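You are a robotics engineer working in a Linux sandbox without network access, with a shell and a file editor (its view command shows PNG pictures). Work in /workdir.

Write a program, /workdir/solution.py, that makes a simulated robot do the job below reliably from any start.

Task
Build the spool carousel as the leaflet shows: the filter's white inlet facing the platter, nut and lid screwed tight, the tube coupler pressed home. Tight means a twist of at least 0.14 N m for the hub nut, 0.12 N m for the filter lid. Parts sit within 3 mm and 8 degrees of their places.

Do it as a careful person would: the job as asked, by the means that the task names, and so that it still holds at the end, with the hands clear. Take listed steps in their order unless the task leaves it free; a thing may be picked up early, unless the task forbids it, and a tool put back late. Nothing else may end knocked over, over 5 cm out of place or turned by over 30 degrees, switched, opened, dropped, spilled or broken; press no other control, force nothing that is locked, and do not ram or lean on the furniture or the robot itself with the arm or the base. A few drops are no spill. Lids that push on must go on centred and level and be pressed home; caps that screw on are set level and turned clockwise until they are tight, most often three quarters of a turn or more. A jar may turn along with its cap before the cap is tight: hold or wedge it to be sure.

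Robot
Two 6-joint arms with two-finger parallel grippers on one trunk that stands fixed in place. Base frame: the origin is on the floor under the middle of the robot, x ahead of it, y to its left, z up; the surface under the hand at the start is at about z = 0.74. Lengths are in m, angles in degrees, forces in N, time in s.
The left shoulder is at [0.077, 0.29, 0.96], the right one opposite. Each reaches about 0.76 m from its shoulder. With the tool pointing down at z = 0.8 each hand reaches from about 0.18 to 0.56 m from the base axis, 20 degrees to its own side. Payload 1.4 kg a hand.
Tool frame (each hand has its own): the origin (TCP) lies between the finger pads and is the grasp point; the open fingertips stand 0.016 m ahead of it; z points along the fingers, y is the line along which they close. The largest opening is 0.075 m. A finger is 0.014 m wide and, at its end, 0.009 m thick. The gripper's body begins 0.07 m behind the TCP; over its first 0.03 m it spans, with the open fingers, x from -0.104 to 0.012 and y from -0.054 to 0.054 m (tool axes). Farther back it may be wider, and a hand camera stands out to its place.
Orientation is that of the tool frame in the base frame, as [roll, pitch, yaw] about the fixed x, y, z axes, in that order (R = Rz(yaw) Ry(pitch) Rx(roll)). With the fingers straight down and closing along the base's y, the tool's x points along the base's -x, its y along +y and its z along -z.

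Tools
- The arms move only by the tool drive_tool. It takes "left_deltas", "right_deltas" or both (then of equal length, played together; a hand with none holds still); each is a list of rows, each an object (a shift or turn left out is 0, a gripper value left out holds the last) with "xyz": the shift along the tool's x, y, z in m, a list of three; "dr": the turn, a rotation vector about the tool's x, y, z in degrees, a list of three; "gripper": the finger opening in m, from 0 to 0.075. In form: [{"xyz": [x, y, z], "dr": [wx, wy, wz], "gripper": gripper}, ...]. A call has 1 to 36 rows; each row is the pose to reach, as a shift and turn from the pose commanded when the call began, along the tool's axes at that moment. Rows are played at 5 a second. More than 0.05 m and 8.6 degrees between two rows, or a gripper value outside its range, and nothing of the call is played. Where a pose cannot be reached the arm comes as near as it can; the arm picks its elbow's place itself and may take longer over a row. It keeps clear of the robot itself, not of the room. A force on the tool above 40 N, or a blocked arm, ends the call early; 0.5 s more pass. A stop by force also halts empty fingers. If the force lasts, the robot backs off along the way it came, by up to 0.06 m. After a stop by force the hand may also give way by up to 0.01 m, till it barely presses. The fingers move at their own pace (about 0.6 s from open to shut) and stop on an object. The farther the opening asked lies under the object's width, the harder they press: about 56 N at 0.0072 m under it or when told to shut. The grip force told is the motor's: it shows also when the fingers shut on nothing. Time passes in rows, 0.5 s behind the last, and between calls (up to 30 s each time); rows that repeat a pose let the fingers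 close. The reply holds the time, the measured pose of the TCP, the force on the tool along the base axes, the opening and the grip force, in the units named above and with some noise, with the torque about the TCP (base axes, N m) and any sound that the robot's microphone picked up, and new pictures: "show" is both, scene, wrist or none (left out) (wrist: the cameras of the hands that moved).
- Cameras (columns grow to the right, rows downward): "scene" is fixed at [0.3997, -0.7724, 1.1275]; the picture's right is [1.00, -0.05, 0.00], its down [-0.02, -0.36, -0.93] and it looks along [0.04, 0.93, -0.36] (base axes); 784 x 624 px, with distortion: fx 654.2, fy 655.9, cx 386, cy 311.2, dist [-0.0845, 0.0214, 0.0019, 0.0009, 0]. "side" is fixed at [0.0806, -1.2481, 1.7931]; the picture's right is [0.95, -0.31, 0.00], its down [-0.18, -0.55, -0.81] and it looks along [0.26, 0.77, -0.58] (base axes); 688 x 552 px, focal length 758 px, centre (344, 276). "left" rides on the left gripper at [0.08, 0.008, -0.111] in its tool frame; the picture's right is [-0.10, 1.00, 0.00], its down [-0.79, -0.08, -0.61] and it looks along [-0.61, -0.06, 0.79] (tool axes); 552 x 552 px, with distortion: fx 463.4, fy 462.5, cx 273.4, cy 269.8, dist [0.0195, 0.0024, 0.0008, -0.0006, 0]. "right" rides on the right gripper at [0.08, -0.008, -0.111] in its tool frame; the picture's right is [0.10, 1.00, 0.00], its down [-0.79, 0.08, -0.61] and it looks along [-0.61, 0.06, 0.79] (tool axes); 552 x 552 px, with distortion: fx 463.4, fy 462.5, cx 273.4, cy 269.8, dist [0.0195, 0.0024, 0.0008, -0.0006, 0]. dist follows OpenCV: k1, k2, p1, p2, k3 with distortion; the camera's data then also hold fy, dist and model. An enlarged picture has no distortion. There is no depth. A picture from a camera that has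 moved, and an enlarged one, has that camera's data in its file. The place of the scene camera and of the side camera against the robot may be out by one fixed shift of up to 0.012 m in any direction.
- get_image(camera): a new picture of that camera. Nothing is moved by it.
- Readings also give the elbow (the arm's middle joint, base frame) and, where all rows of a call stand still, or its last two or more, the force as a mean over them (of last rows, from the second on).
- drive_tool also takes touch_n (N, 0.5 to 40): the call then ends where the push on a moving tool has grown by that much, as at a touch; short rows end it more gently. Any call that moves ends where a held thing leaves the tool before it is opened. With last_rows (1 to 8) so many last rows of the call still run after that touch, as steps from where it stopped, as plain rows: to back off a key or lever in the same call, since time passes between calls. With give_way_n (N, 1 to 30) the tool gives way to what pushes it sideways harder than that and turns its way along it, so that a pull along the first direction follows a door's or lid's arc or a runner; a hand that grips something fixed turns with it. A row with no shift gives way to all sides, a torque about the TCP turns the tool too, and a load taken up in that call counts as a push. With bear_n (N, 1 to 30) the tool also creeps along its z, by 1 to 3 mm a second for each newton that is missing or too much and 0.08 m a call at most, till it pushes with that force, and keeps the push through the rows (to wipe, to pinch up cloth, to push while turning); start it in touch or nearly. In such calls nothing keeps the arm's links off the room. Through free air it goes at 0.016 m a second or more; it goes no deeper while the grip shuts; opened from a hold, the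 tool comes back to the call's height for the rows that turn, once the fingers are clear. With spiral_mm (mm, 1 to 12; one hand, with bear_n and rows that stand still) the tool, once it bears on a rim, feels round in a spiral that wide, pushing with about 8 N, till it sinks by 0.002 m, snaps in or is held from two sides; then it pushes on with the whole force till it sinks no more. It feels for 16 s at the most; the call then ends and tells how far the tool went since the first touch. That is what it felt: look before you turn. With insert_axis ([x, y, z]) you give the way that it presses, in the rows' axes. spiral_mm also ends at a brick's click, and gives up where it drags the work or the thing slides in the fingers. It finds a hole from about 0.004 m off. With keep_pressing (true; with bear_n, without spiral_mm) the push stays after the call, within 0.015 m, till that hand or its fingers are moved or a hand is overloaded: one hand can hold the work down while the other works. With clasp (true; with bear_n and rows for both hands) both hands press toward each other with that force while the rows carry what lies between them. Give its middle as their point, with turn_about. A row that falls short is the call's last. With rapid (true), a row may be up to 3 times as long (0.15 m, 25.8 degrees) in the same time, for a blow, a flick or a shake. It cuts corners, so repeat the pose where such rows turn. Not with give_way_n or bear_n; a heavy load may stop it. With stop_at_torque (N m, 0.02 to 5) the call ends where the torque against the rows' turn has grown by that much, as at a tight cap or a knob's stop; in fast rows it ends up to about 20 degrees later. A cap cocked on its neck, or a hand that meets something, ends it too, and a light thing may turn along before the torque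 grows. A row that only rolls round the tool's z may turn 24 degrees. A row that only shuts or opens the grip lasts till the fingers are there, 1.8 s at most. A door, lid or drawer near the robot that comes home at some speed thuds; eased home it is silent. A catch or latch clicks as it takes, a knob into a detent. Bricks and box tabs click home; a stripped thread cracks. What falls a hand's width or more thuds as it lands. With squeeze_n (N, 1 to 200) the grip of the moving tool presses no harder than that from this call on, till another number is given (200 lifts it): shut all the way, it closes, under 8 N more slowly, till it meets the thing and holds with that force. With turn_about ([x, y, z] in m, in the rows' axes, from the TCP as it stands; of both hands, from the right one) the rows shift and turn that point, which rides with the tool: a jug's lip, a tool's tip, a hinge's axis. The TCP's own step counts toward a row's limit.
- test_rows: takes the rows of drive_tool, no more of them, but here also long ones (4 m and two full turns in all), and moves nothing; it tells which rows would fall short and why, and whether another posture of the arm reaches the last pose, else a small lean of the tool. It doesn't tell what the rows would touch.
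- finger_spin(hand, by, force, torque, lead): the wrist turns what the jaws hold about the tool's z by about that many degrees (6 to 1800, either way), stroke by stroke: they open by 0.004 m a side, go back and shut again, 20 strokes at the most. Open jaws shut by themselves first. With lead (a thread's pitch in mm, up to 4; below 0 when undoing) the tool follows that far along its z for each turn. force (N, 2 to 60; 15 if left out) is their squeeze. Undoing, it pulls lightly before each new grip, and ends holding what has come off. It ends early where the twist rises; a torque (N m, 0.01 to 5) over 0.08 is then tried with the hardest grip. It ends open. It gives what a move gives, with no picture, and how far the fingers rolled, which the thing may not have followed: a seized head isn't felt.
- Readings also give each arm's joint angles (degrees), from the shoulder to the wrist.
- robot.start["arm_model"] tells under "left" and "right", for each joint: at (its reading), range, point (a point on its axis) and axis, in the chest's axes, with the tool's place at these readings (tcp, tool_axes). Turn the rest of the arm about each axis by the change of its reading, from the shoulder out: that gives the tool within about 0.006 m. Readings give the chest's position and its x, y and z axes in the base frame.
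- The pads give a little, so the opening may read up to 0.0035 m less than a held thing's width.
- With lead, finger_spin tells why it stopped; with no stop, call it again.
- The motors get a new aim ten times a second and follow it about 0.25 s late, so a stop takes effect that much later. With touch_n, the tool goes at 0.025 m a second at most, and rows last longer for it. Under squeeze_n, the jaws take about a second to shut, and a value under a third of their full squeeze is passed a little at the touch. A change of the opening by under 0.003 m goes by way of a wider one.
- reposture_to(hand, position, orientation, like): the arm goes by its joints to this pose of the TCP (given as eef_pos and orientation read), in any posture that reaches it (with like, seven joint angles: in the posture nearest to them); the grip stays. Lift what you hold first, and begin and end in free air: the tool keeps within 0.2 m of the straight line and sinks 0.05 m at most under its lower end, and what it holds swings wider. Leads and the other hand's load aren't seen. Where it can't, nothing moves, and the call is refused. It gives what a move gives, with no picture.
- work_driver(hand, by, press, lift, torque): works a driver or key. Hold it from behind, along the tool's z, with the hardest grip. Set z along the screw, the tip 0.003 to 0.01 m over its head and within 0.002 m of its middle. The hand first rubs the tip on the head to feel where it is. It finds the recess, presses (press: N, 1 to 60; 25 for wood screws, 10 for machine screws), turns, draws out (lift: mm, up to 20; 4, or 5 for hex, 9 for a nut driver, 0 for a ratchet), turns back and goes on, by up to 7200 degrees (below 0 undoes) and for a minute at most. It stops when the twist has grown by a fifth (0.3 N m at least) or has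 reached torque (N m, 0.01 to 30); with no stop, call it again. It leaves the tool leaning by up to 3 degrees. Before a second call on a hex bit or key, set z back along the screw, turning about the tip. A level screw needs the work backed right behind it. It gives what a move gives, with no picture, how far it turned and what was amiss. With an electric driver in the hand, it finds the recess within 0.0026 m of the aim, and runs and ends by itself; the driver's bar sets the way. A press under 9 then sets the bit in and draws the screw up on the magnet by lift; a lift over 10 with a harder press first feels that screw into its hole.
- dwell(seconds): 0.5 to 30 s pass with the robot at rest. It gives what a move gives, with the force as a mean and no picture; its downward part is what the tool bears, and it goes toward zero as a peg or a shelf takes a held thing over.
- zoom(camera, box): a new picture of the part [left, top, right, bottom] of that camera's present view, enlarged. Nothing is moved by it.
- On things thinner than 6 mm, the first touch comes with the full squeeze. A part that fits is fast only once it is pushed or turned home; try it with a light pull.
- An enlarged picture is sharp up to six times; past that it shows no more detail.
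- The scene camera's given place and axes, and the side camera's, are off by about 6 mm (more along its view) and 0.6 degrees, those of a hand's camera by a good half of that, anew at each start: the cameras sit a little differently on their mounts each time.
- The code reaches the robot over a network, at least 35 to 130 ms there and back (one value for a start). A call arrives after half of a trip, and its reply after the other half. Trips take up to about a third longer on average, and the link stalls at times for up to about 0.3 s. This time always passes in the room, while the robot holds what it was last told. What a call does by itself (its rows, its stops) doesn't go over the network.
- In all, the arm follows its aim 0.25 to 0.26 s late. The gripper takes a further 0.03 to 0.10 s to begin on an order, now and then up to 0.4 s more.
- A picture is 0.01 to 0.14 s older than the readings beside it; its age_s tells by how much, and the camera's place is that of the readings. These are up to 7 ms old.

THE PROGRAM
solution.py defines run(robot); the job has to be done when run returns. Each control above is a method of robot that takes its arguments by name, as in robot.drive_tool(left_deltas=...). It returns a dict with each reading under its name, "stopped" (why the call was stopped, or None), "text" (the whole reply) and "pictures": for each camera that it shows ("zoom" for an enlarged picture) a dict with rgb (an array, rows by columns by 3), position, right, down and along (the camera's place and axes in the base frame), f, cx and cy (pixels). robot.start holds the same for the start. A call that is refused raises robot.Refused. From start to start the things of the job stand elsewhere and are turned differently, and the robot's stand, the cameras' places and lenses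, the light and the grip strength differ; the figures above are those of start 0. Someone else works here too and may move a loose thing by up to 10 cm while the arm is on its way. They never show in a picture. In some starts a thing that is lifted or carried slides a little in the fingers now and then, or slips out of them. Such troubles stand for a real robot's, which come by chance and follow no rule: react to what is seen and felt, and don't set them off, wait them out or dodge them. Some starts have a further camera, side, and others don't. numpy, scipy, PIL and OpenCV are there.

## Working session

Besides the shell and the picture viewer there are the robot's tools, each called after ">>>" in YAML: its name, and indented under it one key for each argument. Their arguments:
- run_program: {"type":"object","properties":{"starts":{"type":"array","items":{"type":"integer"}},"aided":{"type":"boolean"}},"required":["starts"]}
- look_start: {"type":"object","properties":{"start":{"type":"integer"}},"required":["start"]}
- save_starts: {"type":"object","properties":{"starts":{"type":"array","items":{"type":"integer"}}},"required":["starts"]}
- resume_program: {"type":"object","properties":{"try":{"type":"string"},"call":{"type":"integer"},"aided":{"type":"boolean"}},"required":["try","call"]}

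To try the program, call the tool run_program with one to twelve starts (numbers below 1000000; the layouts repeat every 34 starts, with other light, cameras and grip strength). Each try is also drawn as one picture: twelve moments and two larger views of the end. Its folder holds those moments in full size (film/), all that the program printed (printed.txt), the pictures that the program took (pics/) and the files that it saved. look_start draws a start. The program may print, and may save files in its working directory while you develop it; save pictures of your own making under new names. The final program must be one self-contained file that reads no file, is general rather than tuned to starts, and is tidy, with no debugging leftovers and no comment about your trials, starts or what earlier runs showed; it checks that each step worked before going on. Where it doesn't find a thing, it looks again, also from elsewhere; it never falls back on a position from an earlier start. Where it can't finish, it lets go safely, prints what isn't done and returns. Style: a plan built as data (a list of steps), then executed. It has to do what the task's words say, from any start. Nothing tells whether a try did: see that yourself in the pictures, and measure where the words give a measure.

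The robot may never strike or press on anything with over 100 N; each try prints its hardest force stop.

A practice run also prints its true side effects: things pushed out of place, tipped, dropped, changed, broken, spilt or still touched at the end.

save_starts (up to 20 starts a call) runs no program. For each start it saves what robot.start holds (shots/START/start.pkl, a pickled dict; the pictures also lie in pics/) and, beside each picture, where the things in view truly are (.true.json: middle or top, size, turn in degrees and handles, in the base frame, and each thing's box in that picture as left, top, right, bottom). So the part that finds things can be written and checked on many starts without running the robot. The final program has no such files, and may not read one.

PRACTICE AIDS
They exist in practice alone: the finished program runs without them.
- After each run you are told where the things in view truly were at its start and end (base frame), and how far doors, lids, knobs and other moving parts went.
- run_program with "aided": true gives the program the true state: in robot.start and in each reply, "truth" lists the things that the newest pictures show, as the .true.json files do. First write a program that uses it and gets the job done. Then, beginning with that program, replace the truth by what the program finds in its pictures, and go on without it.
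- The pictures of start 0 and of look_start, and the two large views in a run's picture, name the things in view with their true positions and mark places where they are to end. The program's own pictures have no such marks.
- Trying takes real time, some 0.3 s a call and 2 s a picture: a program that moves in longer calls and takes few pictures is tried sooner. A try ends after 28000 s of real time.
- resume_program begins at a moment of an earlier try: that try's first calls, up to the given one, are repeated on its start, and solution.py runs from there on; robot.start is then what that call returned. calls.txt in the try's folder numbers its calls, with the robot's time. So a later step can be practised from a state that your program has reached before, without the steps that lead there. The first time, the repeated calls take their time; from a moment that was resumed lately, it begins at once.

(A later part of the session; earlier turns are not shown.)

```bash
cd /workdir && cat src/g_finding.py src/h_room.py
```

```text
# ---------------------------------------------------------------------------------------------
# Finding things
# ---------------------------------------------------------------------------------------------

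BENCH = ((0.12, 0.80), (-0.58, 0.58))
FARTHEST = 0.55
ON_THE_LEVEL = [0.01, 0.01, 1.2 * MM, 0.6 * DEG, 0.6 * DEG, 20 * DEG]


@dataclass(eq=False)
class Thing:
    kind: str
    pose: np.ndarray

    @property
    def shape(self):
        return SHAPES[self.kind]

    @property
    def middle(self):
        return apply(self.pose, self.shape.middle)

    @property
    def top(self):
        return apply(self.pose, self.shape.corners)[:, 2].max()


def models(things, without=None):
    return [(t.shape, t.pose) for t in things if t is not without]


def on_bench(point):
    return all(low < value < high for value, (low, high) in zip(point, BENCH))


def level_grid(step, height=TABLE, bounds=BENCH):
    x, y = np.meshgrid(*(np.arange(*b, step) for b in bounds), indexing='ij')
    return np.stack([x, y, np.full_like(x, height)], -1)


def blobs(view, colour, height, areas):
    """Where patches of a colour lie, taken to be at `height`, with an area in the given range."""
    mask = cv2.morphologyEx(view.mask(colour).astype(np.uint8), cv2.MORPH_CLOSE, np.ones((5, 5), np.uint8))
    _, _, stats, centres = cv2.connectedComponentsWithStats(mask)
    found = []
    for area, centre in zip(stats[1:, cv2.CC_STAT_AREA], centres[1:]):
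        if area >= 8:
            point = view.on_level(centre, height)
            if areas[0] < area * view.pixel_size(point) ** 2 < areas[1] and on_bench(point):
                found.append(point)
    return found


def spots(view, spot, height):
    """Where a disc is brighter (or darker) than every part of a ring round it, and by how much."""
    cell, (x0, x1), (y0, y1) = min(spot.disc / 2, 2.5), *BENCH
    ground = np.array([[0, cell * MM, x0], [cell * MM, 0, y0], [0, 0, height]]) - np.outer(view.eye, UP)
    onto = view.matrix @ view.place[:3, :3].T @ ground
    size = int((y1 - y0) / MM / cell), int((x1 - x0) / MM / cell)
    inner, outer = (cv2.warpPerspective(pick(spot.sign * view.image, 2), onto, size, flags=cv2.INTER_LINEAR | cv2.WARP_INVERSE_MAP,
                                        borderValue=border) for pick, border in ((np.min, -999), (np.max, 0)))
    reach = round(spot.ring / cell)
    ring = cv2.circle(np.zeros((2 * reach + 1,) * 2, np.uint8), (reach, reach), reach, 1)
    contrast = cv2.blur(inner, (int(1.5 * spot.disc / cell) | 1,) * 2) - cv2.dilate(cv2.blur(outer, (3, 3)), ring)
    rows, columns = np.nonzero((contrast > spot.least) & (contrast == cv2.dilate(contrast, np.ones_like(ring))))
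    pixels = np.c_[columns, rows, np.ones(len(rows))] @ onto.T
    return [(view.on_level(pixel[:2] / pixel[2], height), strength)
            for pixel, strength in zip(pixels, contrast[rows, columns]) if 0 < pixel[2] < FARTHEST]


def floor_under(point, things):
    """The height of the table, or of a plate that lies above it, under a point."""
    heights = [TABLE]
    for thing in things:
        if thing.kind in ('base', 'tray', 'platter'):
            corners, local = thing.shape.solids[0].corners(), apply(inv(thing.pose), point)
            inside = ((local > corners.min(0)) & (local < corners.max(0)))[:2].all()
            if inside and (thing.kind != 'platter' or 0.017 < np.hypot(*local[:2]) < thing.shape.radius):
                heights.append(thing.pose[2, 3] + corners[:, 2].max())
    return max(heights)


def hints(view, kind, rest, things):
    """For each hint in a picture of a part that lies in the manner of `rest`: the poses that it may have."""
    shape, cue = SHAPES[kind], KINDS[kind].cue
    if kind == 'tray':
        held = [(TRAY_SEATS[t.kind][:3, 3], t.pose[:3, 3]) for t in things if t.kind in TRAY_SEATS]
        pairs = [(seat, point, bearing(other - point) - bearing(other_seat - seat))
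                 for (seat, point), (other_seat, other) in combinations(held, 2)
                 if abs(np.linalg.norm((other - point)[:2]) - np.linalg.norm(other_seat - seat)) < 0.02]
        return [[pose(p=[*point[:2], TABLE]) @ spin(angle + turn * DEG) @ pose(p=[*-seat[:2], 0]) for turn in range(-8, 9, 4)]
                for seat, point, angle in pairs[:1]]
    if isinstance(cue, Spot):
        mark = apply(rest, UP * cue.height * MM)
        points = [point for point, _ in spots(view, cue, TABLE + mark[2])]
    else:
        coloured = shape.colours == cue
        mark, area = apply(rest, shape.dots[coloured].mean(0)), shape.area * coloured.mean()
        points = blobs(view, cue, TABLE + mark[2], (0.05 * area, 0.75 * area))
    period = shape.period if rest[2, 2] > 0.9 else np.pi if len(shape.solids) == 1 else 2 * np.pi
    turns = np.arange(-16, 17, 4) * DEG if kind == 'leaflet' else np.arange(1e-6, period + 2e-6, min(period / 2, 0.006 / shape.size) or 1)
    found = []
    for point in points:
        floor = TABLE if kind in TRAY_SEATS and rest is KINDS[kind].rests[0] else floor_under(point, things)
        point = view.on_level(view.project(point), floor + mark[2])
        if view.shows(point[None] + UP * 0.002, models(things)).all():
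            found.append([pose(p=[*point[:2], floor]) @ spin(turn) @ pose(p=[*-mark[:2], 0]) @ rest for turn in turns])
    return found


def in_the_way(view, shape, T, things):
    """The models of those things that may hide some of a shape, or of what is just round it."""
    sight = apply(T, shape.middle) - view.eye
    return models(t for t in things for aside in [t.middle - view.eye]
                  if aside @ aside - (aside @ unit(sight)) ** 2 < (t.shape.size + shape.size + 0.015) ** 2)


def spill(view, shape, T, colour, others):
    """The share of the ground just round a shape that has the shape's colour."""
    middle = apply(T, shape.middle)
    reach = np.linalg.norm((apply(T, shape.corners) - middle)[:, :2], axis=1).max()
    ring = middle + polar(reach + 5 * MM, np.arange(24) * 15 * DEG, 0.0)
    return view.share(colour, ring, others + [(shape, T)])


def best_guess(view, kind, guesses, things, reach=0.012):
    """The (score, pose) of the best of some guesses at a part's pose. A true find scores about 0.6."""
    shape, cue = SHAPES[kind], KINDS[kind].cue
    others = in_the_way(view, shape, guesses[0], things)
    if cue in HUES and kind != 'leaflet' and spill(view, shape, guesses[0], cue, others) > 0.3:
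        return 0.0, guesses[0]
    shares = np.array([colour_share(view, shape, T, others) for T in guesses[::4]]).repeat(4)
    tried = [slide(view, shape, T, reach, others) for T, share in zip(guesses, shares) if share > max(0.3, 0.6 * shares.max())]
    T, edges = max(tried, key=lambda pair: pair[1] * (0.5 + colour_share(view, shape, pair[0], others)), default=(guesses[0], 0.0))
    if edges > 0.3:
        T = fit_edges([view], shape, T, ON_THE_LEVEL, 3 * MM, others).pose
        edges = slide(view, shape, T, 0, others)[1]
    return edges * colour_share(view, shape, T, others), T


def glints(view, things):
    """The (score, pose) of each likely ball in a picture. From afar its outline is too faint to go by."""
    glint, found, circle = KINDS['ball'].cue, [], polar(1.0, np.arange(16) * 22.5 * DEG, 0.0)
    for point, contrast in spots(view, glint, TABLE + glint.height * MM):
        floor = floor_under(point, things)
        point = view.on_level(view.project(point), floor + glint.height * MM)
        T = pose(p=[*point[:2], floor])
        others = in_the_way(view, SHAPES['ball'], T, things)
        if view.shows(np.r_[[point], point + 0.002 * circle], others).all() and view.share('steel', point + 0.006 * circle, others) > 0.75:
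            found.append((min(contrast / 55, 1) * min(0.3 + view.share('table', point + 0.022 * circle, others), 1), T))
    return found


def sightings(view, kind, rest, things):
    if kind == 'ball':
        return glints(view, things)
    return [best_guess(view, kind, guesses, things) for guesses in hints(view, kind, rest, things)]


def taken(point, things):
    """Whether a loose part is already known to lie at a point."""
    return any(np.linalg.norm((t.middle - point)[:2]) < t.shape.radius + 0.004 for t in things if KINDS.get(t.kind, Kind('')).width)


def search(views, kind, things):
    """The (score, pose) of each place at which the pictures agree on a part of some kind, the best first."""
    shape, found = SHAPES[kind], []
    for rest in KINDS[kind].rests:
        marks = [(score, T, view) for view in views for score, T in sightings(view, kind, rest, things) if score > 0.15]
        marks = [mark for mark in marks if not taken(apply(mark[1], shape.middle), things)]
        marks.sort(key=lambda mark: -mark[0] / mark[2].pixel_size(mark[1][:3, 3]) ** 0.5)
        while marks:
            _, T, best = marks[0]
            near = [np.linalg.norm(apply(mark[1], shape.middle) - apply(T, shape.middle)) < 0.014 for mark in marks]
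            scores = {view: score for score, _, view in reversed([m for m, n in zip(marks, near) if n])}
            marks = [m for m, n in zip(marks, near) if not n]
            dots, limit = apply(T, shape.dots[::10]), min(1.6 * best.pixel_size(T[:3, 3]), FARTHEST / best.focus[0])
            for view in views:
                if view.pixel_size(T[:3, 3]) < limit and view.shows(dots, in_the_way(view, shape, T, things)).mean() > 0.9:
                    scores.setdefault(view, 0.0)
            found.append((np.mean(sorted(scores.values())[-3:]) * (1 - 0.1 / len(scores)) * (1 if rest[2, 2] > 0.9 or kind == 'felt' else 0.7), T))
        if kind != 'felt' and any(score > 0.55 for score, _ in found):
            break
    return sorted(found, key=lambda pair: -pair[0])


def find_base(view, others=lambda T: ()):
    """Searches a picture for the base by its orange socket, allowing for an uncalibrated camera."""
    shape, best = SHAPES['base'], None
    loose = [0.03] * 3 + [4 * DEG] * 3
    for point in blobs(view, 'orange', TABLE + 0.016, (120e-6, 1400e-6)):
        guesses = [pose(rot(UP * a), [*point[:2], TABLE]) @ at(-120) for a in np.arange(0, 360, 7.5) * DEG]
        shares = [colour_share(view, shape, T, others(T)) for T in guesses]
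        for i in np.argsort(shares)[::-1][:3]:
            if shares[i] > 0.55:
                T = slide(view, shape, guesses[i], 0.012, others(guesses[i]))[0]
                for start in (10 * MM, 3 * MM):
                    fit = fit_edges([view], shape, T, loose, start, others(T))
                    T = fit.pose
                if fit.share > 0.55 and fit.seen > 120 and (best is None or fit.share > best.share):
                    best = fit
    return best


def find_wall(views):
    """How far to the left the table's grey gives way to the wall's warmer tint."""
    grid = level_grid(0.004, bounds=((0.32, 0.72), (0.34, 0.70)))[::3]
    rise, count = np.zeros(grid.shape[1] - 8), np.zeros(grid.shape[1] - 8)
    for view in views:
        red, _, blue = np.moveaxis(view.sample(view.image, view.project(grid)), -1, 0)
        tint = np.where(view.shows(grid.reshape(-1, 3)).reshape(red.shape), (red - blue) / (red + blue + 1), np.nan)
        steps = np.clip(tint[:, 8:] - tint[:, :-8], -0.02, 0.02)
        rise, count = rise + np.nansum(steps, 0), count + np.isfinite(steps).sum(0)
    return grid[0, np.convolve(rise / (count + 5), np.ones(7), 'same').argmax() + 4, 1]


def find_clutter(views, things):
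    """Boxes round the coloured things that are not of the kit."""
    cells = level_grid(0.005, TABLE + 0.01)
    votes = np.zeros(cells.shape[:2])
    for view in views:
        pixels = view.project(cells)
        inside = ((pixels > 0) & (pixels < view.size - 1)).all(-1)
        u, v = pixels[inside].round().astype(int).T
        votes[inside] += view.mask('vivid')[v, u] - 1.0 * view.mask('table')[v, u]
    known = Room([box for t in things for box in footprints(t.shape, t.pose)], wall=1.0).distance(cells - UP * 0.009)
    count, labels = cv2.connectedComponents(((votes > 0) & (known > 0.015)).astype(np.uint8))
    patches = [cells[labels == k][:, :2].astype(np.float32) for k in range(1, count)]
    return [(*centre, angle * DEG, size[0] / 2, size[1] / 2, 0.005, TABLE + 0.03)
            for centre, size, angle in (cv2.minAreaRect(patch) for patch in patches if len(patch) >= 4)]


# ---------------------------------------------------------------------------------------------
# Keeping clear of things
# ---------------------------------------------------------------------------------------------

def hull(opening):
    """Spheres (x, y, z, radius) that cover the hand and its camera, in the tool's frame."""
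    half = opening / 2 / MM
    finger = [(x, y, z, 1) for x in (-6, 0, 6) for y in (1, 8) for z in (15, 7)]
    finger += [(x, 4.5, z, 5) for z, far in ((4, -14), (-4, -21), (-12, -28)) for x in np.arange(2, far, -7.0)]
    finger += [(x, y, z, 8) for z, far, ys in ((-24, -38, (7,)), (-36, -52, (8, 12)), (-48, -74, (8, 17)), (-58, -96, (8, 23)))
               for x in np.arange(0, far, -12.0) for y in ys]
    spheres = [(x, side * (half + y), z, r) for x, y, z, r in finger for side in (-1, 1)]
    spheres += [(x, y, -76, 15) for x in np.linspace(-92, 0, 5) for y in np.linspace(-42, 42, 5)]
    spheres += [(-48, 0, z, 42) for z in (-115, -160, -205, -245)] + [(x, 0, -130, 14) for x in (10, 30, 50)]
    return np.array(spheres + [(88, 0, -125, 28)]) * MM


def footprints(shape, T):
    """Upright, rounded boxes (x, y, angle, half length, half width, rounding, top) around a shape's solids."""
    boxes = []
    for solid in shape.solids:
        frame = T @ solid.frame
        corners = apply(frame, solid.corners())
        if isinstance(solid, Turned) and abs(frame[2, 2]) > 0.97:
            boxes.append((*corners[:, :2].mean(0), 0, 0, 0, solid.radius, corners[:, 2].max()))
        else:
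            centre, size, angle = cv2.minAreaRect(corners[:, :2].astype(np.float32))
            boxes.append((*centre, angle * DEG, size[0] / 2, size[1] / 2, 0, corners[:, 2].max()))
    return boxes


class Room:
    """What stands on and around the table: boxes that reach down to it, the leaning leaflet and the wall."""

    def __init__(self, boxes=(), leaflet=None, wall=0.42):
        self.boxes, self.leaflet, self.wall = np.array(list(boxes) + footprints(SHELF, np.eye(4))), leaflet, wall

    def distance(self, points):
        """How far points are from the nearest obstacle; distances over 0.1 may come out too large."""
        x, y, z = np.moveaxis(points, -1, 0)
        gaps = self.wall - y
        if self.leaflet is not None:
            sheet = SHAPES['leaflet'].solids[0]
            up, along, ahead = np.moveaxis(apply(inv(self.leaflet @ sheet.frame), points), -1, 0)
            low, high = sheet.points.min(0), sheet.points.max(0)
            gaps = np.minimum(gaps, np.maximum.reduce([ahead, up - high[0], along - high[1], low[1] - along]))
        low, high = np.array([x.min(), y.min(), z.min()]) - 0.1, np.array([x.max(), y.max()]) + 0.1
        for cx, cy, angle, length, width, rounding, top in self.boxes.astype(points.dtype):
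            reach = np.hypot(length, width) + rounding
            if top > low[2] and low[0] - reach < cx < high[0] + reach and low[1] - reach < cy < high[1] + reach:
                c, s = np.cos(angle), np.sin(angle)
                u, v = abs(c * (x - cx) + s * (y - cy)) - length, abs(c * (y - cy) - s * (x - cx)) - width
                aside = np.hypot(np.maximum(u, 0), np.maximum(v, 0)) + np.minimum(np.maximum(u, v), 0) - rounding
                above = z - top
                gap = np.hypot(np.maximum(aside, 0), np.maximum(above, 0)) + np.minimum(np.maximum(aside, above), 0)
                gaps = np.minimum(gaps, gap)
        return gaps

    def gaps(self, poses, spheres):
        """The distance from any obstacle of spheres that ride with each of some poses. Small ones may graze the table."""
        poses = np.asarray(poses, np.float32).reshape(-1, 4, 4)
        points = spheres[:, :3].astype(np.float32) @ poses[:, :3, :3].transpose(0, 2, 1) + poses[:, None, :3, 3]
        table = points[..., 2] - TABLE + np.where(spheres[:, 3] > 6 * MM, 0, 6 * MM)
        return np.minimum(self.distance(points), table) - spheres[:, 3]

    def clearance(self, poses, spheres):
        return self.gaps(poses, spheres).min(1)


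def bearing_of(arm, point):
    """The direction in which a point lies from an arm's shoulder."""
    return bearing(point - arm.chain.shoulder)


def above(arm, T, height):
    """A pose raised by `height` and, where the arm is too short for that, drawn in towards it."""
    inward = -polar(1.0, bearing_of(arm, T[:3, 3]), 0.0)
    poses = np.array([shifted(T, UP * height + inward * d) for d in np.arange(0, 0.1, 0.001)])
    room = arm.room(poses)
    good = room > min(2 * DEG, arm.room(T))
    return poses[good.argmax() if good.any() else room.argmax()]


def sweep(arm, start, end, step):
    """Poses along the straight line between two postures in joint space."""
    a, b = arm.true.inverse(start), arm.true.inverse(end)
    poses = [arm.true.forward(a + (b - a) * t) for t in np.linspace(0, 1, 7)]
    moves = np.array([difference(p, q) for p, q in zip(poses[1:], poses)])
    rows = 6 * max(np.linalg.norm(moves[:, :3], axis=1).max() / step, np.linalg.norm(moves[:, 3:], axis=1).max() / (8.8 * DEG))
    return [arm.true.forward(a + (b - a) * t) for t in eased(rows)]


def route(arm, end, room, spheres, step=0.045):
    """A way to a pose: up as far as needed, across, and down."""
    start, best = arm.goal, None
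    wanted = min(0.022, room.clearance([start, end], spheres).min() + 0.015)
    for level in min(start[2, 3], end[2, 3]) + np.arange(0, 0.26, 0.02):
        up, down = (max(level - T[2, 3], 0) for T in (start, end))
        ends = np.array([above(arm, start, up), above(arm, end, down)])
        if arm.room(ends).min() < 0:
            continue
        across = sweep(arm, *ends, 0.015)
        gap = room.clearance(across, spheres).min()
        if best is None or gap > best[0] + MM:
            best = gap, up, down, ends
        if gap >= wanted:
            break
    if best is None or best[0] < 2 * MM:
        raise Trouble(f'no clear way for the {arm.name} arm')
    _, up, down, ends = best
    rise = [above(arm, start, up * t) for t in eased(up / 0.035)] if up else []
    sink = [above(arm, end, down * (1 - t)) for t in eased(down / 0.03)] if down else []
    return rise + sweep(arm, *ends, step) + sink


def viewpoints(arm, point, room, distances):
    """Tool poses from which the camera sees a point well clear of the fingers."""
    poses = [tool_pose((0, 0, 0), bearing_of(arm, point) + turn * DEG, pitch * DEG)
             for turn, pitch in product(range(-90, 91, 15), range(-25, 45, 5))]
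    sight = unit(np.array([0, -0.19, 1]))
    poses = np.array([shifted(T, point - apply(T @ arm.camera, sight * d)) for T in poses for d in distances])
    poses = poses[arm.room(poses) > 4 * DEG]
    if len(poses):
        hidden = SHELF.solids[0].blocks((poses @ arm.camera)[:, :3, 3], point - [0.02, 0, 0])
        poses = poses[(room.clearance(poses, hull(WIDE_OPEN)) > 0.02) & ~hidden]
    return poses
```

```bash
cd /workdir && cat src/i_bench.py src/j_grasps.py dev/tail.py dev/t1.py dev/build.py dev/m.py
```

```text
# ---------------------------------------------------------------------------------------------
# The bench: the arms, and what they have seen
# ---------------------------------------------------------------------------------------------

# Where the left hand goes to look over the table (x, y, z, yaw and pitch in degrees); the right one mirrors it.
SURVEY = [(0.22, 0.16, 0.95, 15, -20), (0.26, 0.08, 1.0, 30, 0), (0.26, 0.28, 1.0, 45, 0), (0.30, 0.28, 1.0, 75, 0),
          (0.50, 0.28, 0.95, 45, 10), (0.46, 0.28, 1.0, 15, 10), (0.46, 0.12, 0.95, -30, 10), (0.30, 0.16, 1.0, -60, 10)]
# Until it has been seen, the table is taken to be covered with things, and with taller ones at the back.
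UNSEEN = [(0.45, 0, 0, 0.3, 0.6, 0, 0.84), (0.88, 0, 0, 0.3, 0.6, 0, 0.93), (0.93, 0, 0, 0.3, 0.6, 0, 1.01)]
CLOSE_BY = [3 * MM, 3 * MM, 1.5 * MM, 0.7 * DEG, 0.7 * DEG, 10 * DEG]


class Bench:
    """Keeps the poses of the things that are known; `built` lists those that are in their places."""

    def __init__(self, robot, plan):
        self.arms = [Arm(robot, 'left', 1), Arm(robot, 'right', -1)]
        self.counts = Counter(['leaflet', 'tray'] + [step.kind for step in plan])
        self.things, self.built, self.mistakes = [], [], []
        self.clutter, self.wall, self.area = UNSEEN, 0.42, None
        self.working = None

    def all(self, kind):
        return [t for t in self.things if t.kind == kind]

    def loose(self, kind):
        return [t for t in self.all(kind) if t not in self.built]

    @property
    def base(self):
        return self.built[0]

    def besides(self, *things):
        return [t for t in self.things if t not in things]

    # Getting about

    def room(self, arm, *ignored):
        """What an arm must keep clear of."""
        side = arm.chain.side
        body = [(0.07, 0.3 * side, 0, 0, 0, 0.06, 1.1), (0.2, -0.33 * side, 0, 0.2, 0.08, 0, 1.4)]
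        boxes = [box for t in self.besides(*ignored) if t.kind != 'leaflet'
                 for box in footprints(t.shape, t.pose) if box[-1] > TABLE + 7.5 * MM]
        return Room(boxes + body + self.clutter, next((t.pose for t in self.all('leaflet')), None), self.wall)

    def go(self, arm, T, grip=None, load=None, show=True):
        """Takes an arm to a pose, with the other one out of its way."""
        if self.working not in (None, arm):
            self.park(self.working)
        self.working = arm
        spheres = hull(max(arm.width, grip or 0))
        room = self.room(arm)
        if load:
            spheres, room = np.vstack([spheres, load.spheres]), self.room(arm, load.part)
        arm.follow(route(arm, T, room, spheres, 0.03 if load else 0.045), hold=2, grip=grip, show=show)

    def park(self, arm):
        self.working = None
        self.go(arm, tool_pose([0.27, 0.33 * arm.chain.side, 1.05], 0, 14 * DEG), show=False)
        self.working = None

    def tour(self, arm, poses):
        """Pictures from those of some poses that an arm gets to."""
        views = []
        for T in poses:
            with suppress(Trouble):
                self.go(arm, T, WIDE_OPEN)
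                views.append(arm.look())
        return views

    def survey(self, arm, variant=0):
        """Pictures of an arm's half of the table; each variant looks from somewhat different places."""
        side, shift = arm.chain.side, (-1) ** variant * min(variant, 1) * np.array([0.02, 0.04, 0, 12, 0])
        return self.tour(arm, [tool_pose([x, y * side, z], yaw * side * DEG, pitch * DEG)
                               for x, y, z, yaw, pitch in SURVEY + shift])

    def circle(self, arm, point, count, distances=(0.22, 0.28, 0.35)):
        """Poses, as different as may be, from which an arm sees a point."""
        poses = viewpoints(arm, point, self.room(arm), distances)
        angles = arm.true.inverse(poses)
        easy = (angles[:, 1] > -15 * DEG) & (abs(angles[:, 5]) < 85 * DEG)
        poses, angles = poses[easy], angles[easy] * [2, 1.5, 1.5, 1.5, 2.5, 0.7]
        chosen = [np.linalg.norm(angles - angles.mean(0), axis=1).argmin()] if len(poses) else []
        while 0 < len(chosen) < count:
            chosen.append(np.linalg.norm(angles[:, None] - angles[chosen], axis=2).min(1).argmax())
        return poses[chosen[:1] + sorted(chosen[1:], key=lambda i: angles[i, 5])]

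    # Getting to know the table

    def prepare(self):
        """Looks the table over, calibrates both arms on the base and finds the parts."""
        for arm in self.arms:
            arm.anchor()
            self.park(arm)
        pictures, base = {arm: [] for arm in self.arms}, None
        for variant in range(3):
            for arm in self.arms:
                views = self.survey(arm, variant)
                balance_white(arm, views)
                find_mount(arm, views)
                pictures[arm] += [view.source for view in views]
            fits = [fit for arm in self.arms for source in pictures[arm] if (fit := find_base(arm.view(*source)))]
            if fits:
                base = max(fits, key=lambda fit: (fit.share - 0.45) * fit.seen).pose
                break
        if base is None:
            raise Trouble('the base is not to be seen')
        base = pose(p=[*base[:2, 3], TABLE]) @ spin(heading(base))
        for arm, freedom in zip(self.arms[::-1], (1.0, 1e-4)):
            base = self.calibrate_on(arm, base, np.array([0.03, 0.03, 1e-5, 1e-5, 1e-5, 0.1]) * freedom + 1e-6)
        self.things = [Thing('base', base)]
        self.built = self.things[:]
        views = [arm.view(*source) for arm in self.arms for source in pictures[arm]]
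        self.take_stock(views)
        for variant in (1, 2):
            if self.missing():
                views += [view for arm in self.arms[::-1] for view in self.survey(arm, variant)]
                self.take_stock(views[-2 * len(SURVEY):])
        if not self.all('leaflet'):
            raise Trouble('the leaflet is not to be seen')
        places = np.array([t.middle[:2] for t in self.things if t.kind != 'leaflet'])
        beyond = (0.45, places[:, 1].min() - 0.4, 0, 0.4, 0.3, 0, TABLE + 0.085)
        self.wall, self.clutter, self.area = find_wall(views), find_clutter(views, self.things) + [beyond], ConvexHull(places)

    def calibrate_on(self, arm, base, spread):
        """Calibrates an arm on pictures of the base from all sides. Gives the base's pose."""
        shape = SHAPES['base']
        for distances in ((0.22, 0.28, 0.35), (0.25, 0.32), (0.24, 0.3, 0.38)):
            seen, misses = [], np.array([])
            for T in self.circle(arm, apply(base, [0.025, 0, 0]), 8, distances):
                for view in self.tour(arm, [T]):
                    fit = fit_edges([view], shape, slide(view, shape, base, 0.025)[0], [0.02] * 3 + [2 * DEG] * 3, 5 * MM)
                    fit = fit if fit.share > 0.6 else find_base(view)
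                    if fit:
                        seen.append((view, fit))
                        found, misses = calibrate(arm, seen, base, spread)
                        base = found if misses[-1] < 3 else base
            log(arm.name, 'calibration', misses.round(1), np.array([f.share for _, f in seen]))  #DEV
            if (misses < 3).sum() >= max(5, len(misses) - 2):
                return found
            spread = np.array([0.03, 0.03, 1e-5, 1e-5, 1e-5, 0.1])
        raise Trouble(f'the {arm.name} arm could not be calibrated')

    def missing(self):
        return [kind for kind in KINDS if len(self.all(kind)) < self.counts[kind]]

    def take_stock(self, views):
        """Searches pictures for whatever is missing."""
        for kind in self.missing():
            for score, T in search(views, kind, self.things):
                thing = Thing(kind, T)
                refuted = any(k == kind and np.linalg.norm(thing.middle - p) < 0.012 for k, p in self.mistakes)
                if score > (0.4 if refuted or kind == 'ball' else 0.25) and kind in self.missing() and not taken(thing.middle, self.all(kind)):
                    self.things.append(thing)
                    log('found', kind, round(score, 2), T[:3, 3] / MM, 'lying' * int(T[2, 2] < 0.9))  #DEV

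    def recover(self, kind, point):
        """Looks for a part that has gone from a point: first round there, then all over the table."""
        arms = sorted(self.arms, key=lambda arm: np.linalg.norm(point - arm.chain.shoulder))
        known = len(self.all(kind))
        self.take_stock(self.tour(arms[0], self.circle(arms[0], point, 3, (0.25, 0.3))))
        for variant, arm in product(range(3), arms):
            if len(self.all(kind)) == known:
                self.take_stock(self.survey(arm, variant))

    # Keeping track

    def shift(self, thing, T):
        """Takes a new pose for a thing; what is built moves with the base."""
        if thing is self.base:
            for part in self.built[1:]:
                part.pose = T @ inv(thing.pose) @ part.pose
        thing.pose = T

    def track(self, view, thing, reach=0.014):
        """Brings a thing's pose up to date from a picture. Tells whether it was found near where it should be."""
        others = self.besides(thing)
        if thing.kind == 'ball':
            near = [(score, T) for score, T in glints(view, others) if apart(T, thing.pose) < reach]
            score, T = max(near, key=lambda pair: pair[0], default=(0.0, None))
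        else:
            score, T = best_guess(view, thing.kind, [thing.pose], others, reach)
        if score > 0.4:
            self.shift(thing, T)
        return score > 0.4

    def track_around(self, view, point, *ignored):
        """Brings up to date what lies round a point and shows well in a picture."""
        for thing in self.besides(*ignored, *self.built):
            dots = apply(thing.pose, thing.shape.dots[::5])
            near = np.linalg.norm(thing.middle - point) < 0.1 + thing.shape.radius
            if near and thing.kind != 'leaflet' and view.shows(dots).mean() > (0.25 if thing.kind == 'tray' else 0.7):
                self.track(view, thing)

    def measure(self, arm, thing, guesses=None, spread=CLOSE_BY, reach=0.006, view=None):
        """Fits a thing to an enlarged picture. Gives the fit, or None if the thing isn't there."""
        view = view or arm.zoom(thing.middle, thing.shape.size + reach + 0.002)
        shape, guesses = thing.shape, guesses or [thing.pose]
        others = in_the_way(view, shape, thing.pose, self.besides(thing))
        turns = np.arange(-2, 3) * shape.period / 5 if 0 < shape.period < 2 else [0]
        tried = [slide(view, shape, T @ spin(turn), reach, others) for T in guesses for turn in turns]
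        T = max(tried, key=lambda pair: pair[1])[0]
        fit = fit_edges([view], shape, T, spread, 1.5 * MM, others)
        colours = colour_share(view, shape, fit.pose, others) if thing.kind != 'ball' else 1.0
        show(view, f'{thing.kind} {fit.share:.2f} {colours:.2f}', [(shape, fit.pose, others)])  #DEV
        log('  measure', thing.kind, f'{fit.share:.2f} {colours:.2f} {fit.seen:.0f}', step_text(fit.pose, thing.pose))  #DEV
        return fit if fit.share > 0.3 and colours > 0.6 and fit.seen > 10 else None


# ---------------------------------------------------------------------------------------------
# Choosing how to hold a part
# ---------------------------------------------------------------------------------------------

YAWS = np.arange(0, 360, 10)
PAD = np.array([0, 0, 11 * MM])
ELBOW_ROOM = 11 * MM
HOVER = 22 * MM
AWKWARD = 7.0


@dataclass(frozen=True)
class Seat:
    """Where a part is to go. It may be turned there by any multiple of `turns` degrees.

    It begins to engage `entry` above its pose, and the fingers let go of it `drop` above it.
    """
    pose: np.ndarray
    turns: int = 10
    entry: float = 0.0
    drop: float = 0.0
    stroke: int = 0


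def upright(thing):
    return thing.pose[2, 2] > 0.9


def grasps(part, things):
    """Tool poses in a part's frame, by pitch and yaw. The part's axis runs through PAD."""
    tips = KINDS[part.kind].tips * MM
    if upright(part):
        pitches, tips = np.r_[-20:46:5], max(tips, floor_under(part.middle, things) - part.pose[2, 3] - 0.5 * MM)
    else:
        pitches = np.r_[-80:-40:5, 45:81:5]
    row = [tool_pose(UP * (tips + 5 * MM * np.cos(p) + 6 * MM * abs(np.sin(p))), 0, p) @ pose(p=-PAD) for p in pitches * DEG]
    return np.array([spin(yaw * DEG) for yaw in YAWS]) @ np.array(row)[:, None]


def shortfall(value, enough):
    return np.maximum(1 - value / enough, 0) ** 2


def effort(arm, poses, room, opening, lift, fussiness):
    """How awkward each of some tool poses is; infinite where the hand cannot get down to it from `lift` above.

    `fussiness` is how much it matters that the camera looks down steeply, which makes it judge distances well.
    """
    T = poses.reshape(-1, 4, 4)
    reach = np.minimum(arm.room(T), arm.room(pose(p=UP * lift) @ T))
    costs, within = np.full(len(T), np.inf), reach > 3 * DEG
    if within.any():
        T, eye, spheres = T[within], arm.camera[:3, 3], hull(opening)
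        gaps = room.gaps(T, spheres)
        fingers, body = (gaps[:, chosen].min(1) for chosen in (spheres[:, 3] < 6 * MM, spheres[:, 3] > 6 * MM))
        sight = room.clearance(T, np.c_[np.linspace(0.25 * eye, eye, 12), np.full(12, 7 * MM)])
        slant = np.arccos(T[:, 2, :3] @ unit(eye - PAD))
        q = arm.true.inverse(T)
        costs[within] = (3 * shortfall(reach[within], 20 * DEG) + 5 * shortfall(fingers, 7 * MM) + 3 * shortfall(body, 22 * MM)
                         + 3 * (sight < 0) + fussiness * (np.maximum(slant - 30 * DEG, 0) / (20 * DEG)) ** 2
                         + 0.2 * q[:, 5] ** 2 + 4 * np.minimum(q[:, 1], 0) ** 2 + 0.5 * np.arccos(-T[:, 2, 2].clip(-1, 1)) ** 2
                         + np.where((fingers > 0.5 * MM) & (body > 4 * MM), 0, np.inf))
    return costs.reshape(poses.shape[:-2])


def taking_effort(arm, part, table, room):
    """The effort of taking a part with each grasp of a table."""
    kind, poses = KINDS[part.kind], part.pose @ table
    allowed = np.isin(YAWS, kind.sides) & (abs(poses[..., 2, 1]) < 0.18) & (poses[..., 2, 2] < -0.6)
    costs = np.full(allowed.shape, np.inf)
    costs[allowed] = effort(arm, poses[allowed], room, kind.width * MM + ELBOW_ROOM, 0.025, 0.3)
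    return costs + 30 * poses[..., 2, 1] ** 2


def putting_effort(arm, kind, table, seat, room):
    """The effort of putting a part in its seat with the tool at each pose of a table, and of turning it there."""
    costs = effort(arm, raised(seat.pose, seat.drop) @ table, room, KINDS[kind].width * MM + 8 * MM,
                   seat.entry - seat.drop + HOVER, 1.0 if seat.entry else 0.1)
    return np.mean([np.roll(costs, k, -1) for k in range(seat.stroke // 10 + 1)], 0)


def best_turned(costs, turns):
    """For each grasp the least cost, if the part may be turned by multiples of `turns` degrees."""
    return np.min([np.roll(costs, turn // 10, -1) for turn in range(0, 360, turns)], 0)
import os,glob,io,traceback
_LOG=open('log.txt','w');_N=[0];_R=[None]
def log(*a):
    r=_R[0];print(f'[{r.n if r else 0}]',*a,file=_LOG,flush=True)
def step_text(T,T0,axes=None):
    d=difference(T,T0);d=d if axes is None else axes.T@d
    return '(%.1f %.1f %.1f | %.1f %.1f %.1f)'%(*d[:3]/MM,*d[3:]/DEG)
def tool_text(T): return 'at %.0f %.0f %.0f yaw %.0f pitch %.0f'%(*T[:3,3]/MM,bearing(T[:3,1])/DEG-90,-np.arctan2(T[2,0],-T[2,2])/DEG)
def show(view,text,items):
    os.makedirs('dbg',exist_ok=True);im=view.rgb[:,:,::-1].copy()
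    for shape,T,others in items:
        P,D,w=outline(view,shape,T,others)
        for p,x in zip(view.project(apply(T,P)) if len(P) else [],w): cv2.circle(im,tuple(int(round(v*8)) for v in p),8,(0,0,255) if x>.9 else (255,128,0),-1,cv2.LINE_AA,3)
    cv2.putText(im,f'{_R[0].n} {text}',(5,22),0,.7,(255,0,255),2);_N[0]+=1
    cv2.imwrite(f'dbg/{_R[0].n:04d}_{_N[0]:03d}_{text.split()[0]}.jpg',im)
    pickle.dump(dict(text=text,n=_R[0].n,place=view.place,tool=view.tool,opening=view.source[3],poses=[(next((k for k,s in SHAPES.items() if s is sh),None),T,[(next((k for k,s in SHAPES.items() if s is o),None),To) for o,To in ot]) for sh,T,ot in items]),_FITS);_FITS.flush()
_FITS=open('fits.pkl','wb')
SIDE=False
def sound(arm): return ' '.join(f'{k}: {v}' for k,v in arm.reply.items() if not k.startswith(('left_','right_','chest')) and k not in('t','text','pictures') and v is not None)[:150]
def side_look(arm,point,r=.035):
    if not SIDE: return
    v=View(_R[0].scene);u,w=v.project(point).astype(int).tolist();h=max(int(r/v.pixel_size(point)),40)
    im=arm.robot.zoom(camera='scene',box=[u-h,w-h,u+h,w+h])['pictures']['zoom']['rgb']
    os.makedirs('dbg',exist_ok=True);cv2.imwrite(f'dbg/{_R[0].n:04d}_side.jpg',np.asarray(im)[:,:,::-1])
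class _P(pickle.Pickler):
    def persistent_id(s,o):
        if o is _R[0]: return 'robot'
        if isinstance(o,type) and globals().get(o.__name__) is o and o.__module__==__name__: return o.__name__
class _U(pickle.Unpickler):
    def persistent_load(s,k): return _R[0] if k=='robot' else globals()[k]
def _key(r): return '%.2f_%.4f_%.4f'%(r['t'],r['left_eef_pos'][0],r['right_eef_pos'][0])
def checkpoint(bench,i):
    r=_R[0];reply=r.dwell(seconds=.5);os.makedirs('/workdir/state',exist_ok=True)
    for a in bench.arms: a.take(reply)
    _P(open(f'/workdir/state/{_key(reply)}.pkl','wb')).dump((bench,i,r.scene,r.n));log('CHECKPOINT step',i,'t',reply['t'],'real %.0f'%(time.time()-_T0))
def begin(robot):
    global _T0;_T0=time.time()
    r=_R[0]=Rec(robot);f=f'/workdir/state/{_key(robot.start)}.pkl'
    if robot.start['t']>0:
        bench,i,r.scene,r.n=_U(open(f,'rb')).load();return bench,i
    r.scene=robot.start['pictures']['scene'];bench=Fitter(r,PLAN);bench.prepare();return bench,0
SIDE=True
def run(robot):
    bench,first=begin(robot)
    try:
        for i,step in list(enumerate(PLAN))[first:]:
            checkpoint(bench,i)
            if step.kind=='nut': continue
            if step.kind=='lid': break
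            bench.perform(step)
    except Exception: log(traceback.format_exc());print(traceback.format_exc()[-600:])
"""build.py [tail.py] : development build with a tail;  build.py final : the clean single file"""
import glob,sys,re
src=''.join(open(f).read() for f in sorted(glob.glob('/workdir/src/[a-y]_*.py')))
if sys.argv[1]=='final':
    out=''.join(l for l in src.splitlines(True) if '#DEV' not in l)
else:
    out=src+"\nimport sys,pickle,time\nsys.path.insert(0,'/workdir/dev')\nfrom harness import *\nnp.set_printoptions(precision=2,suppress=True,linewidth=190)\n"+open('/workdir/dev/tail.py').read()+open('/workdir/dev/'+sys.argv[1]).read()
open('/workdir/solution.py','w').write(out)
import sys,glob;sys.path.insert(0,'/workdir/tmp')
from montage import montage
run,a,b=sys.argv[1],int(sys.argv[2]),int(sys.argv[3]);pat=sys.argv[4].split(',') if len(sys.argv)>4 else ['']
F=[f for f in sorted(glob.glob(f'/workdir/runs/{run}/dbg/*.jpg')) if a<=int(f.split('/')[-1][:4])<=b and any(p in f.split('/')[-1] for p in pat)]
import cv2
I=[cv2.resize(cv2.imread(f),(552,552)) for f in F];n=len(I);c=2 if n<=4 else 3 if n<=9 else 4 if n<=16 else 6
montage(I,'/workdir/tmp/m.png',c,min(1,1400/552/c));print(n)
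```

```bash
cd /workdir && for s in 0 7 10; do echo == $s; grep -n -E "TROUBLE|CHECKPOINT" runs/019_start$s/log.txt; done; tail -40 runs/019_start0/log.txt | cut -c1-200
```

```text
== 0
22:[39] CHECKPOINT step 0 t 141.8 real 201
42:[63] CHECKPOINT step 1 t 177.5 real 259
61:[89] CHECKPOINT step 2 t 220.8 real 322
81:[114] CHECKPOINT step 3 t 273.9 real 394
100:[140] CHECKPOINT step 4 t 318.3 real 442
144:[193] TROUBLE the ball does not go in
145:[193] TROUBLE there is no room to put the ball down
146:[193] TROUBLE there is no room to put the ball down
147:[193] TROUBLE there is no room to put the ball down
148:[193] TROUBLE there is no room to put the ball down
== 7
22:[39] CHECKPOINT step 0 t 130.6 real 176
42:[61] CHECKPOINT step 1 t 164.2 real 227
46:[68] TROUBLE the ball was not where it had been seen
65:[89] CHECKPOINT step 2 t 220.0 real 309
84:[114] CHECKPOINT step 3 t 260.1 real 372
103:[137] CHECKPOINT step 4 t 296.0 real 414
146:[194] CHECKPOINT step 5 t 384.5 real 533
173:[224] CHECKPOINT step 6 t 432.9 real 595
181:[234] TROUBLE there is no room to put the ball down
182:[234] TROUBLE there is no room to put the ball down
183:[234] TROUBLE there is no room to put the ball down
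184:[234] TROUBLE there is no room to put the ball down
185:[234] TROUBLE there is no room to put the ball down
== 10
22:[39] CHECKPOINT step 0 t 145.9 real 200
42:[63] CHECKPOINT step 1 t 183.2 real 258
61:[87] CHECKPOINT step 2 t 220.1 real 315
105:[134] TROUBLE the ball does not go in
106:[134] TROUBLE there is no room to put the ball down
107:[134] TROUBLE there is no room to put the ball down
108:[134] TROUBLE there is no room to put the ball down
109:[134] TROUBLE there is no room to put the ball down
[160]   base 0.88 122 (0.9 0.3 1.1 | 0.0 -0.1 -0.1) z 0.5
[161]   held 0.95 27 (-0.7 0.2 0.7 | -0.1 -0.2 -0.0)
[162]   measure cage 0.77 0.99 649 (0.0 0.1 -0.1 | -0.0 0.1 -0.5)
[162]   line up [-0.14 -0.63 15.74]
[164]   settled [-0.43  0.48 10.2 ]
[164]   before [-0.43  0.48 10.2 ]
[166]   entered [-1.26 -1.59  0.58] [-0.2 -0.5  2.7]
[167]   felt round [-1.09 -1.02  0.89] [-1.   0.9  3.8]
[169]   base 0.87 121 (-0.2 0.2 -0.2 | -0.0 0.1 0.1) z 0.3
[170]   held 0.93 28 (-0.5 -0.3 0.5 | 0.1 -0.2 0.0)
[171]   measure cage 0.77 0.98 648 (0.4 0.0 0.1 | 0.0 -0.0 -0.1)
[171]   line up [ 0.68 -0.01 15.26]
[175]   settled [-0.54 -0.85  6.92]
[175]   before [-0.54 -0.85  6.92]
[177]   entered [-0.37 -0.38  0.81] [-2.  -4.2  3.7]
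[178]   felt round [-0.28  0.5   1.4 ] [2.1 5.  2.8]
[180]   base 0.91 118 (-0.1 0.2 0.1 | -0.0 -0.0 0.0) z 0.4
[181]   held 0.85 27 (0.3 0.2 0.3 | -0.1 0.1 0.0)
[182]   measure cage 0.78 0.98 640 (-0.3 -0.0 0.0 | 0.0 -0.0 -0.0)
[182]   line up [ 0.23  0.38 14.81]
[186]   settled [0.36 0.76 9.14]
[186]   before [0.36 0.76 9.14]
[188]   entered [-0.15 -0.42  1.08] [-0.2  0.5  4.3]
[189]   felt round [-0.64 -0.49  0.9 ] [1.5 2.4 2.1]
[191]   base 0.91 119 (-0.1 0.1 0.2 | 0.0 -0.0 -0.0) z 0.6
[192]   held 0.95 28 (0.0 -0.2 0.1 | 0.1 0.0 -0.0)
[193]   measure cage 0.78 0.98 637 (-0.0 0.0 -0.1 | -0.0 0.0 0.0)
[193] TROUBLE the ball does not go in
[193] TROUBLE there is no room to put the ball down
[193] TROUBLE there is no room to put the ball down
[193] TROUBLE there is no room to put the ball down
[193] TROUBLE there is no room to put the ball down
[193] Traceback (most recent call last):
  File "solution.py", line 2108, in run
    bench.perform(step)
    ~~~~~~~~~~~~~^^^^^^
  File "solution.py", line 2013, in perform
    raise Trouble(f'the {step.kind} is not in its place')
<run_path>.Trouble: the ball is not in its place
```

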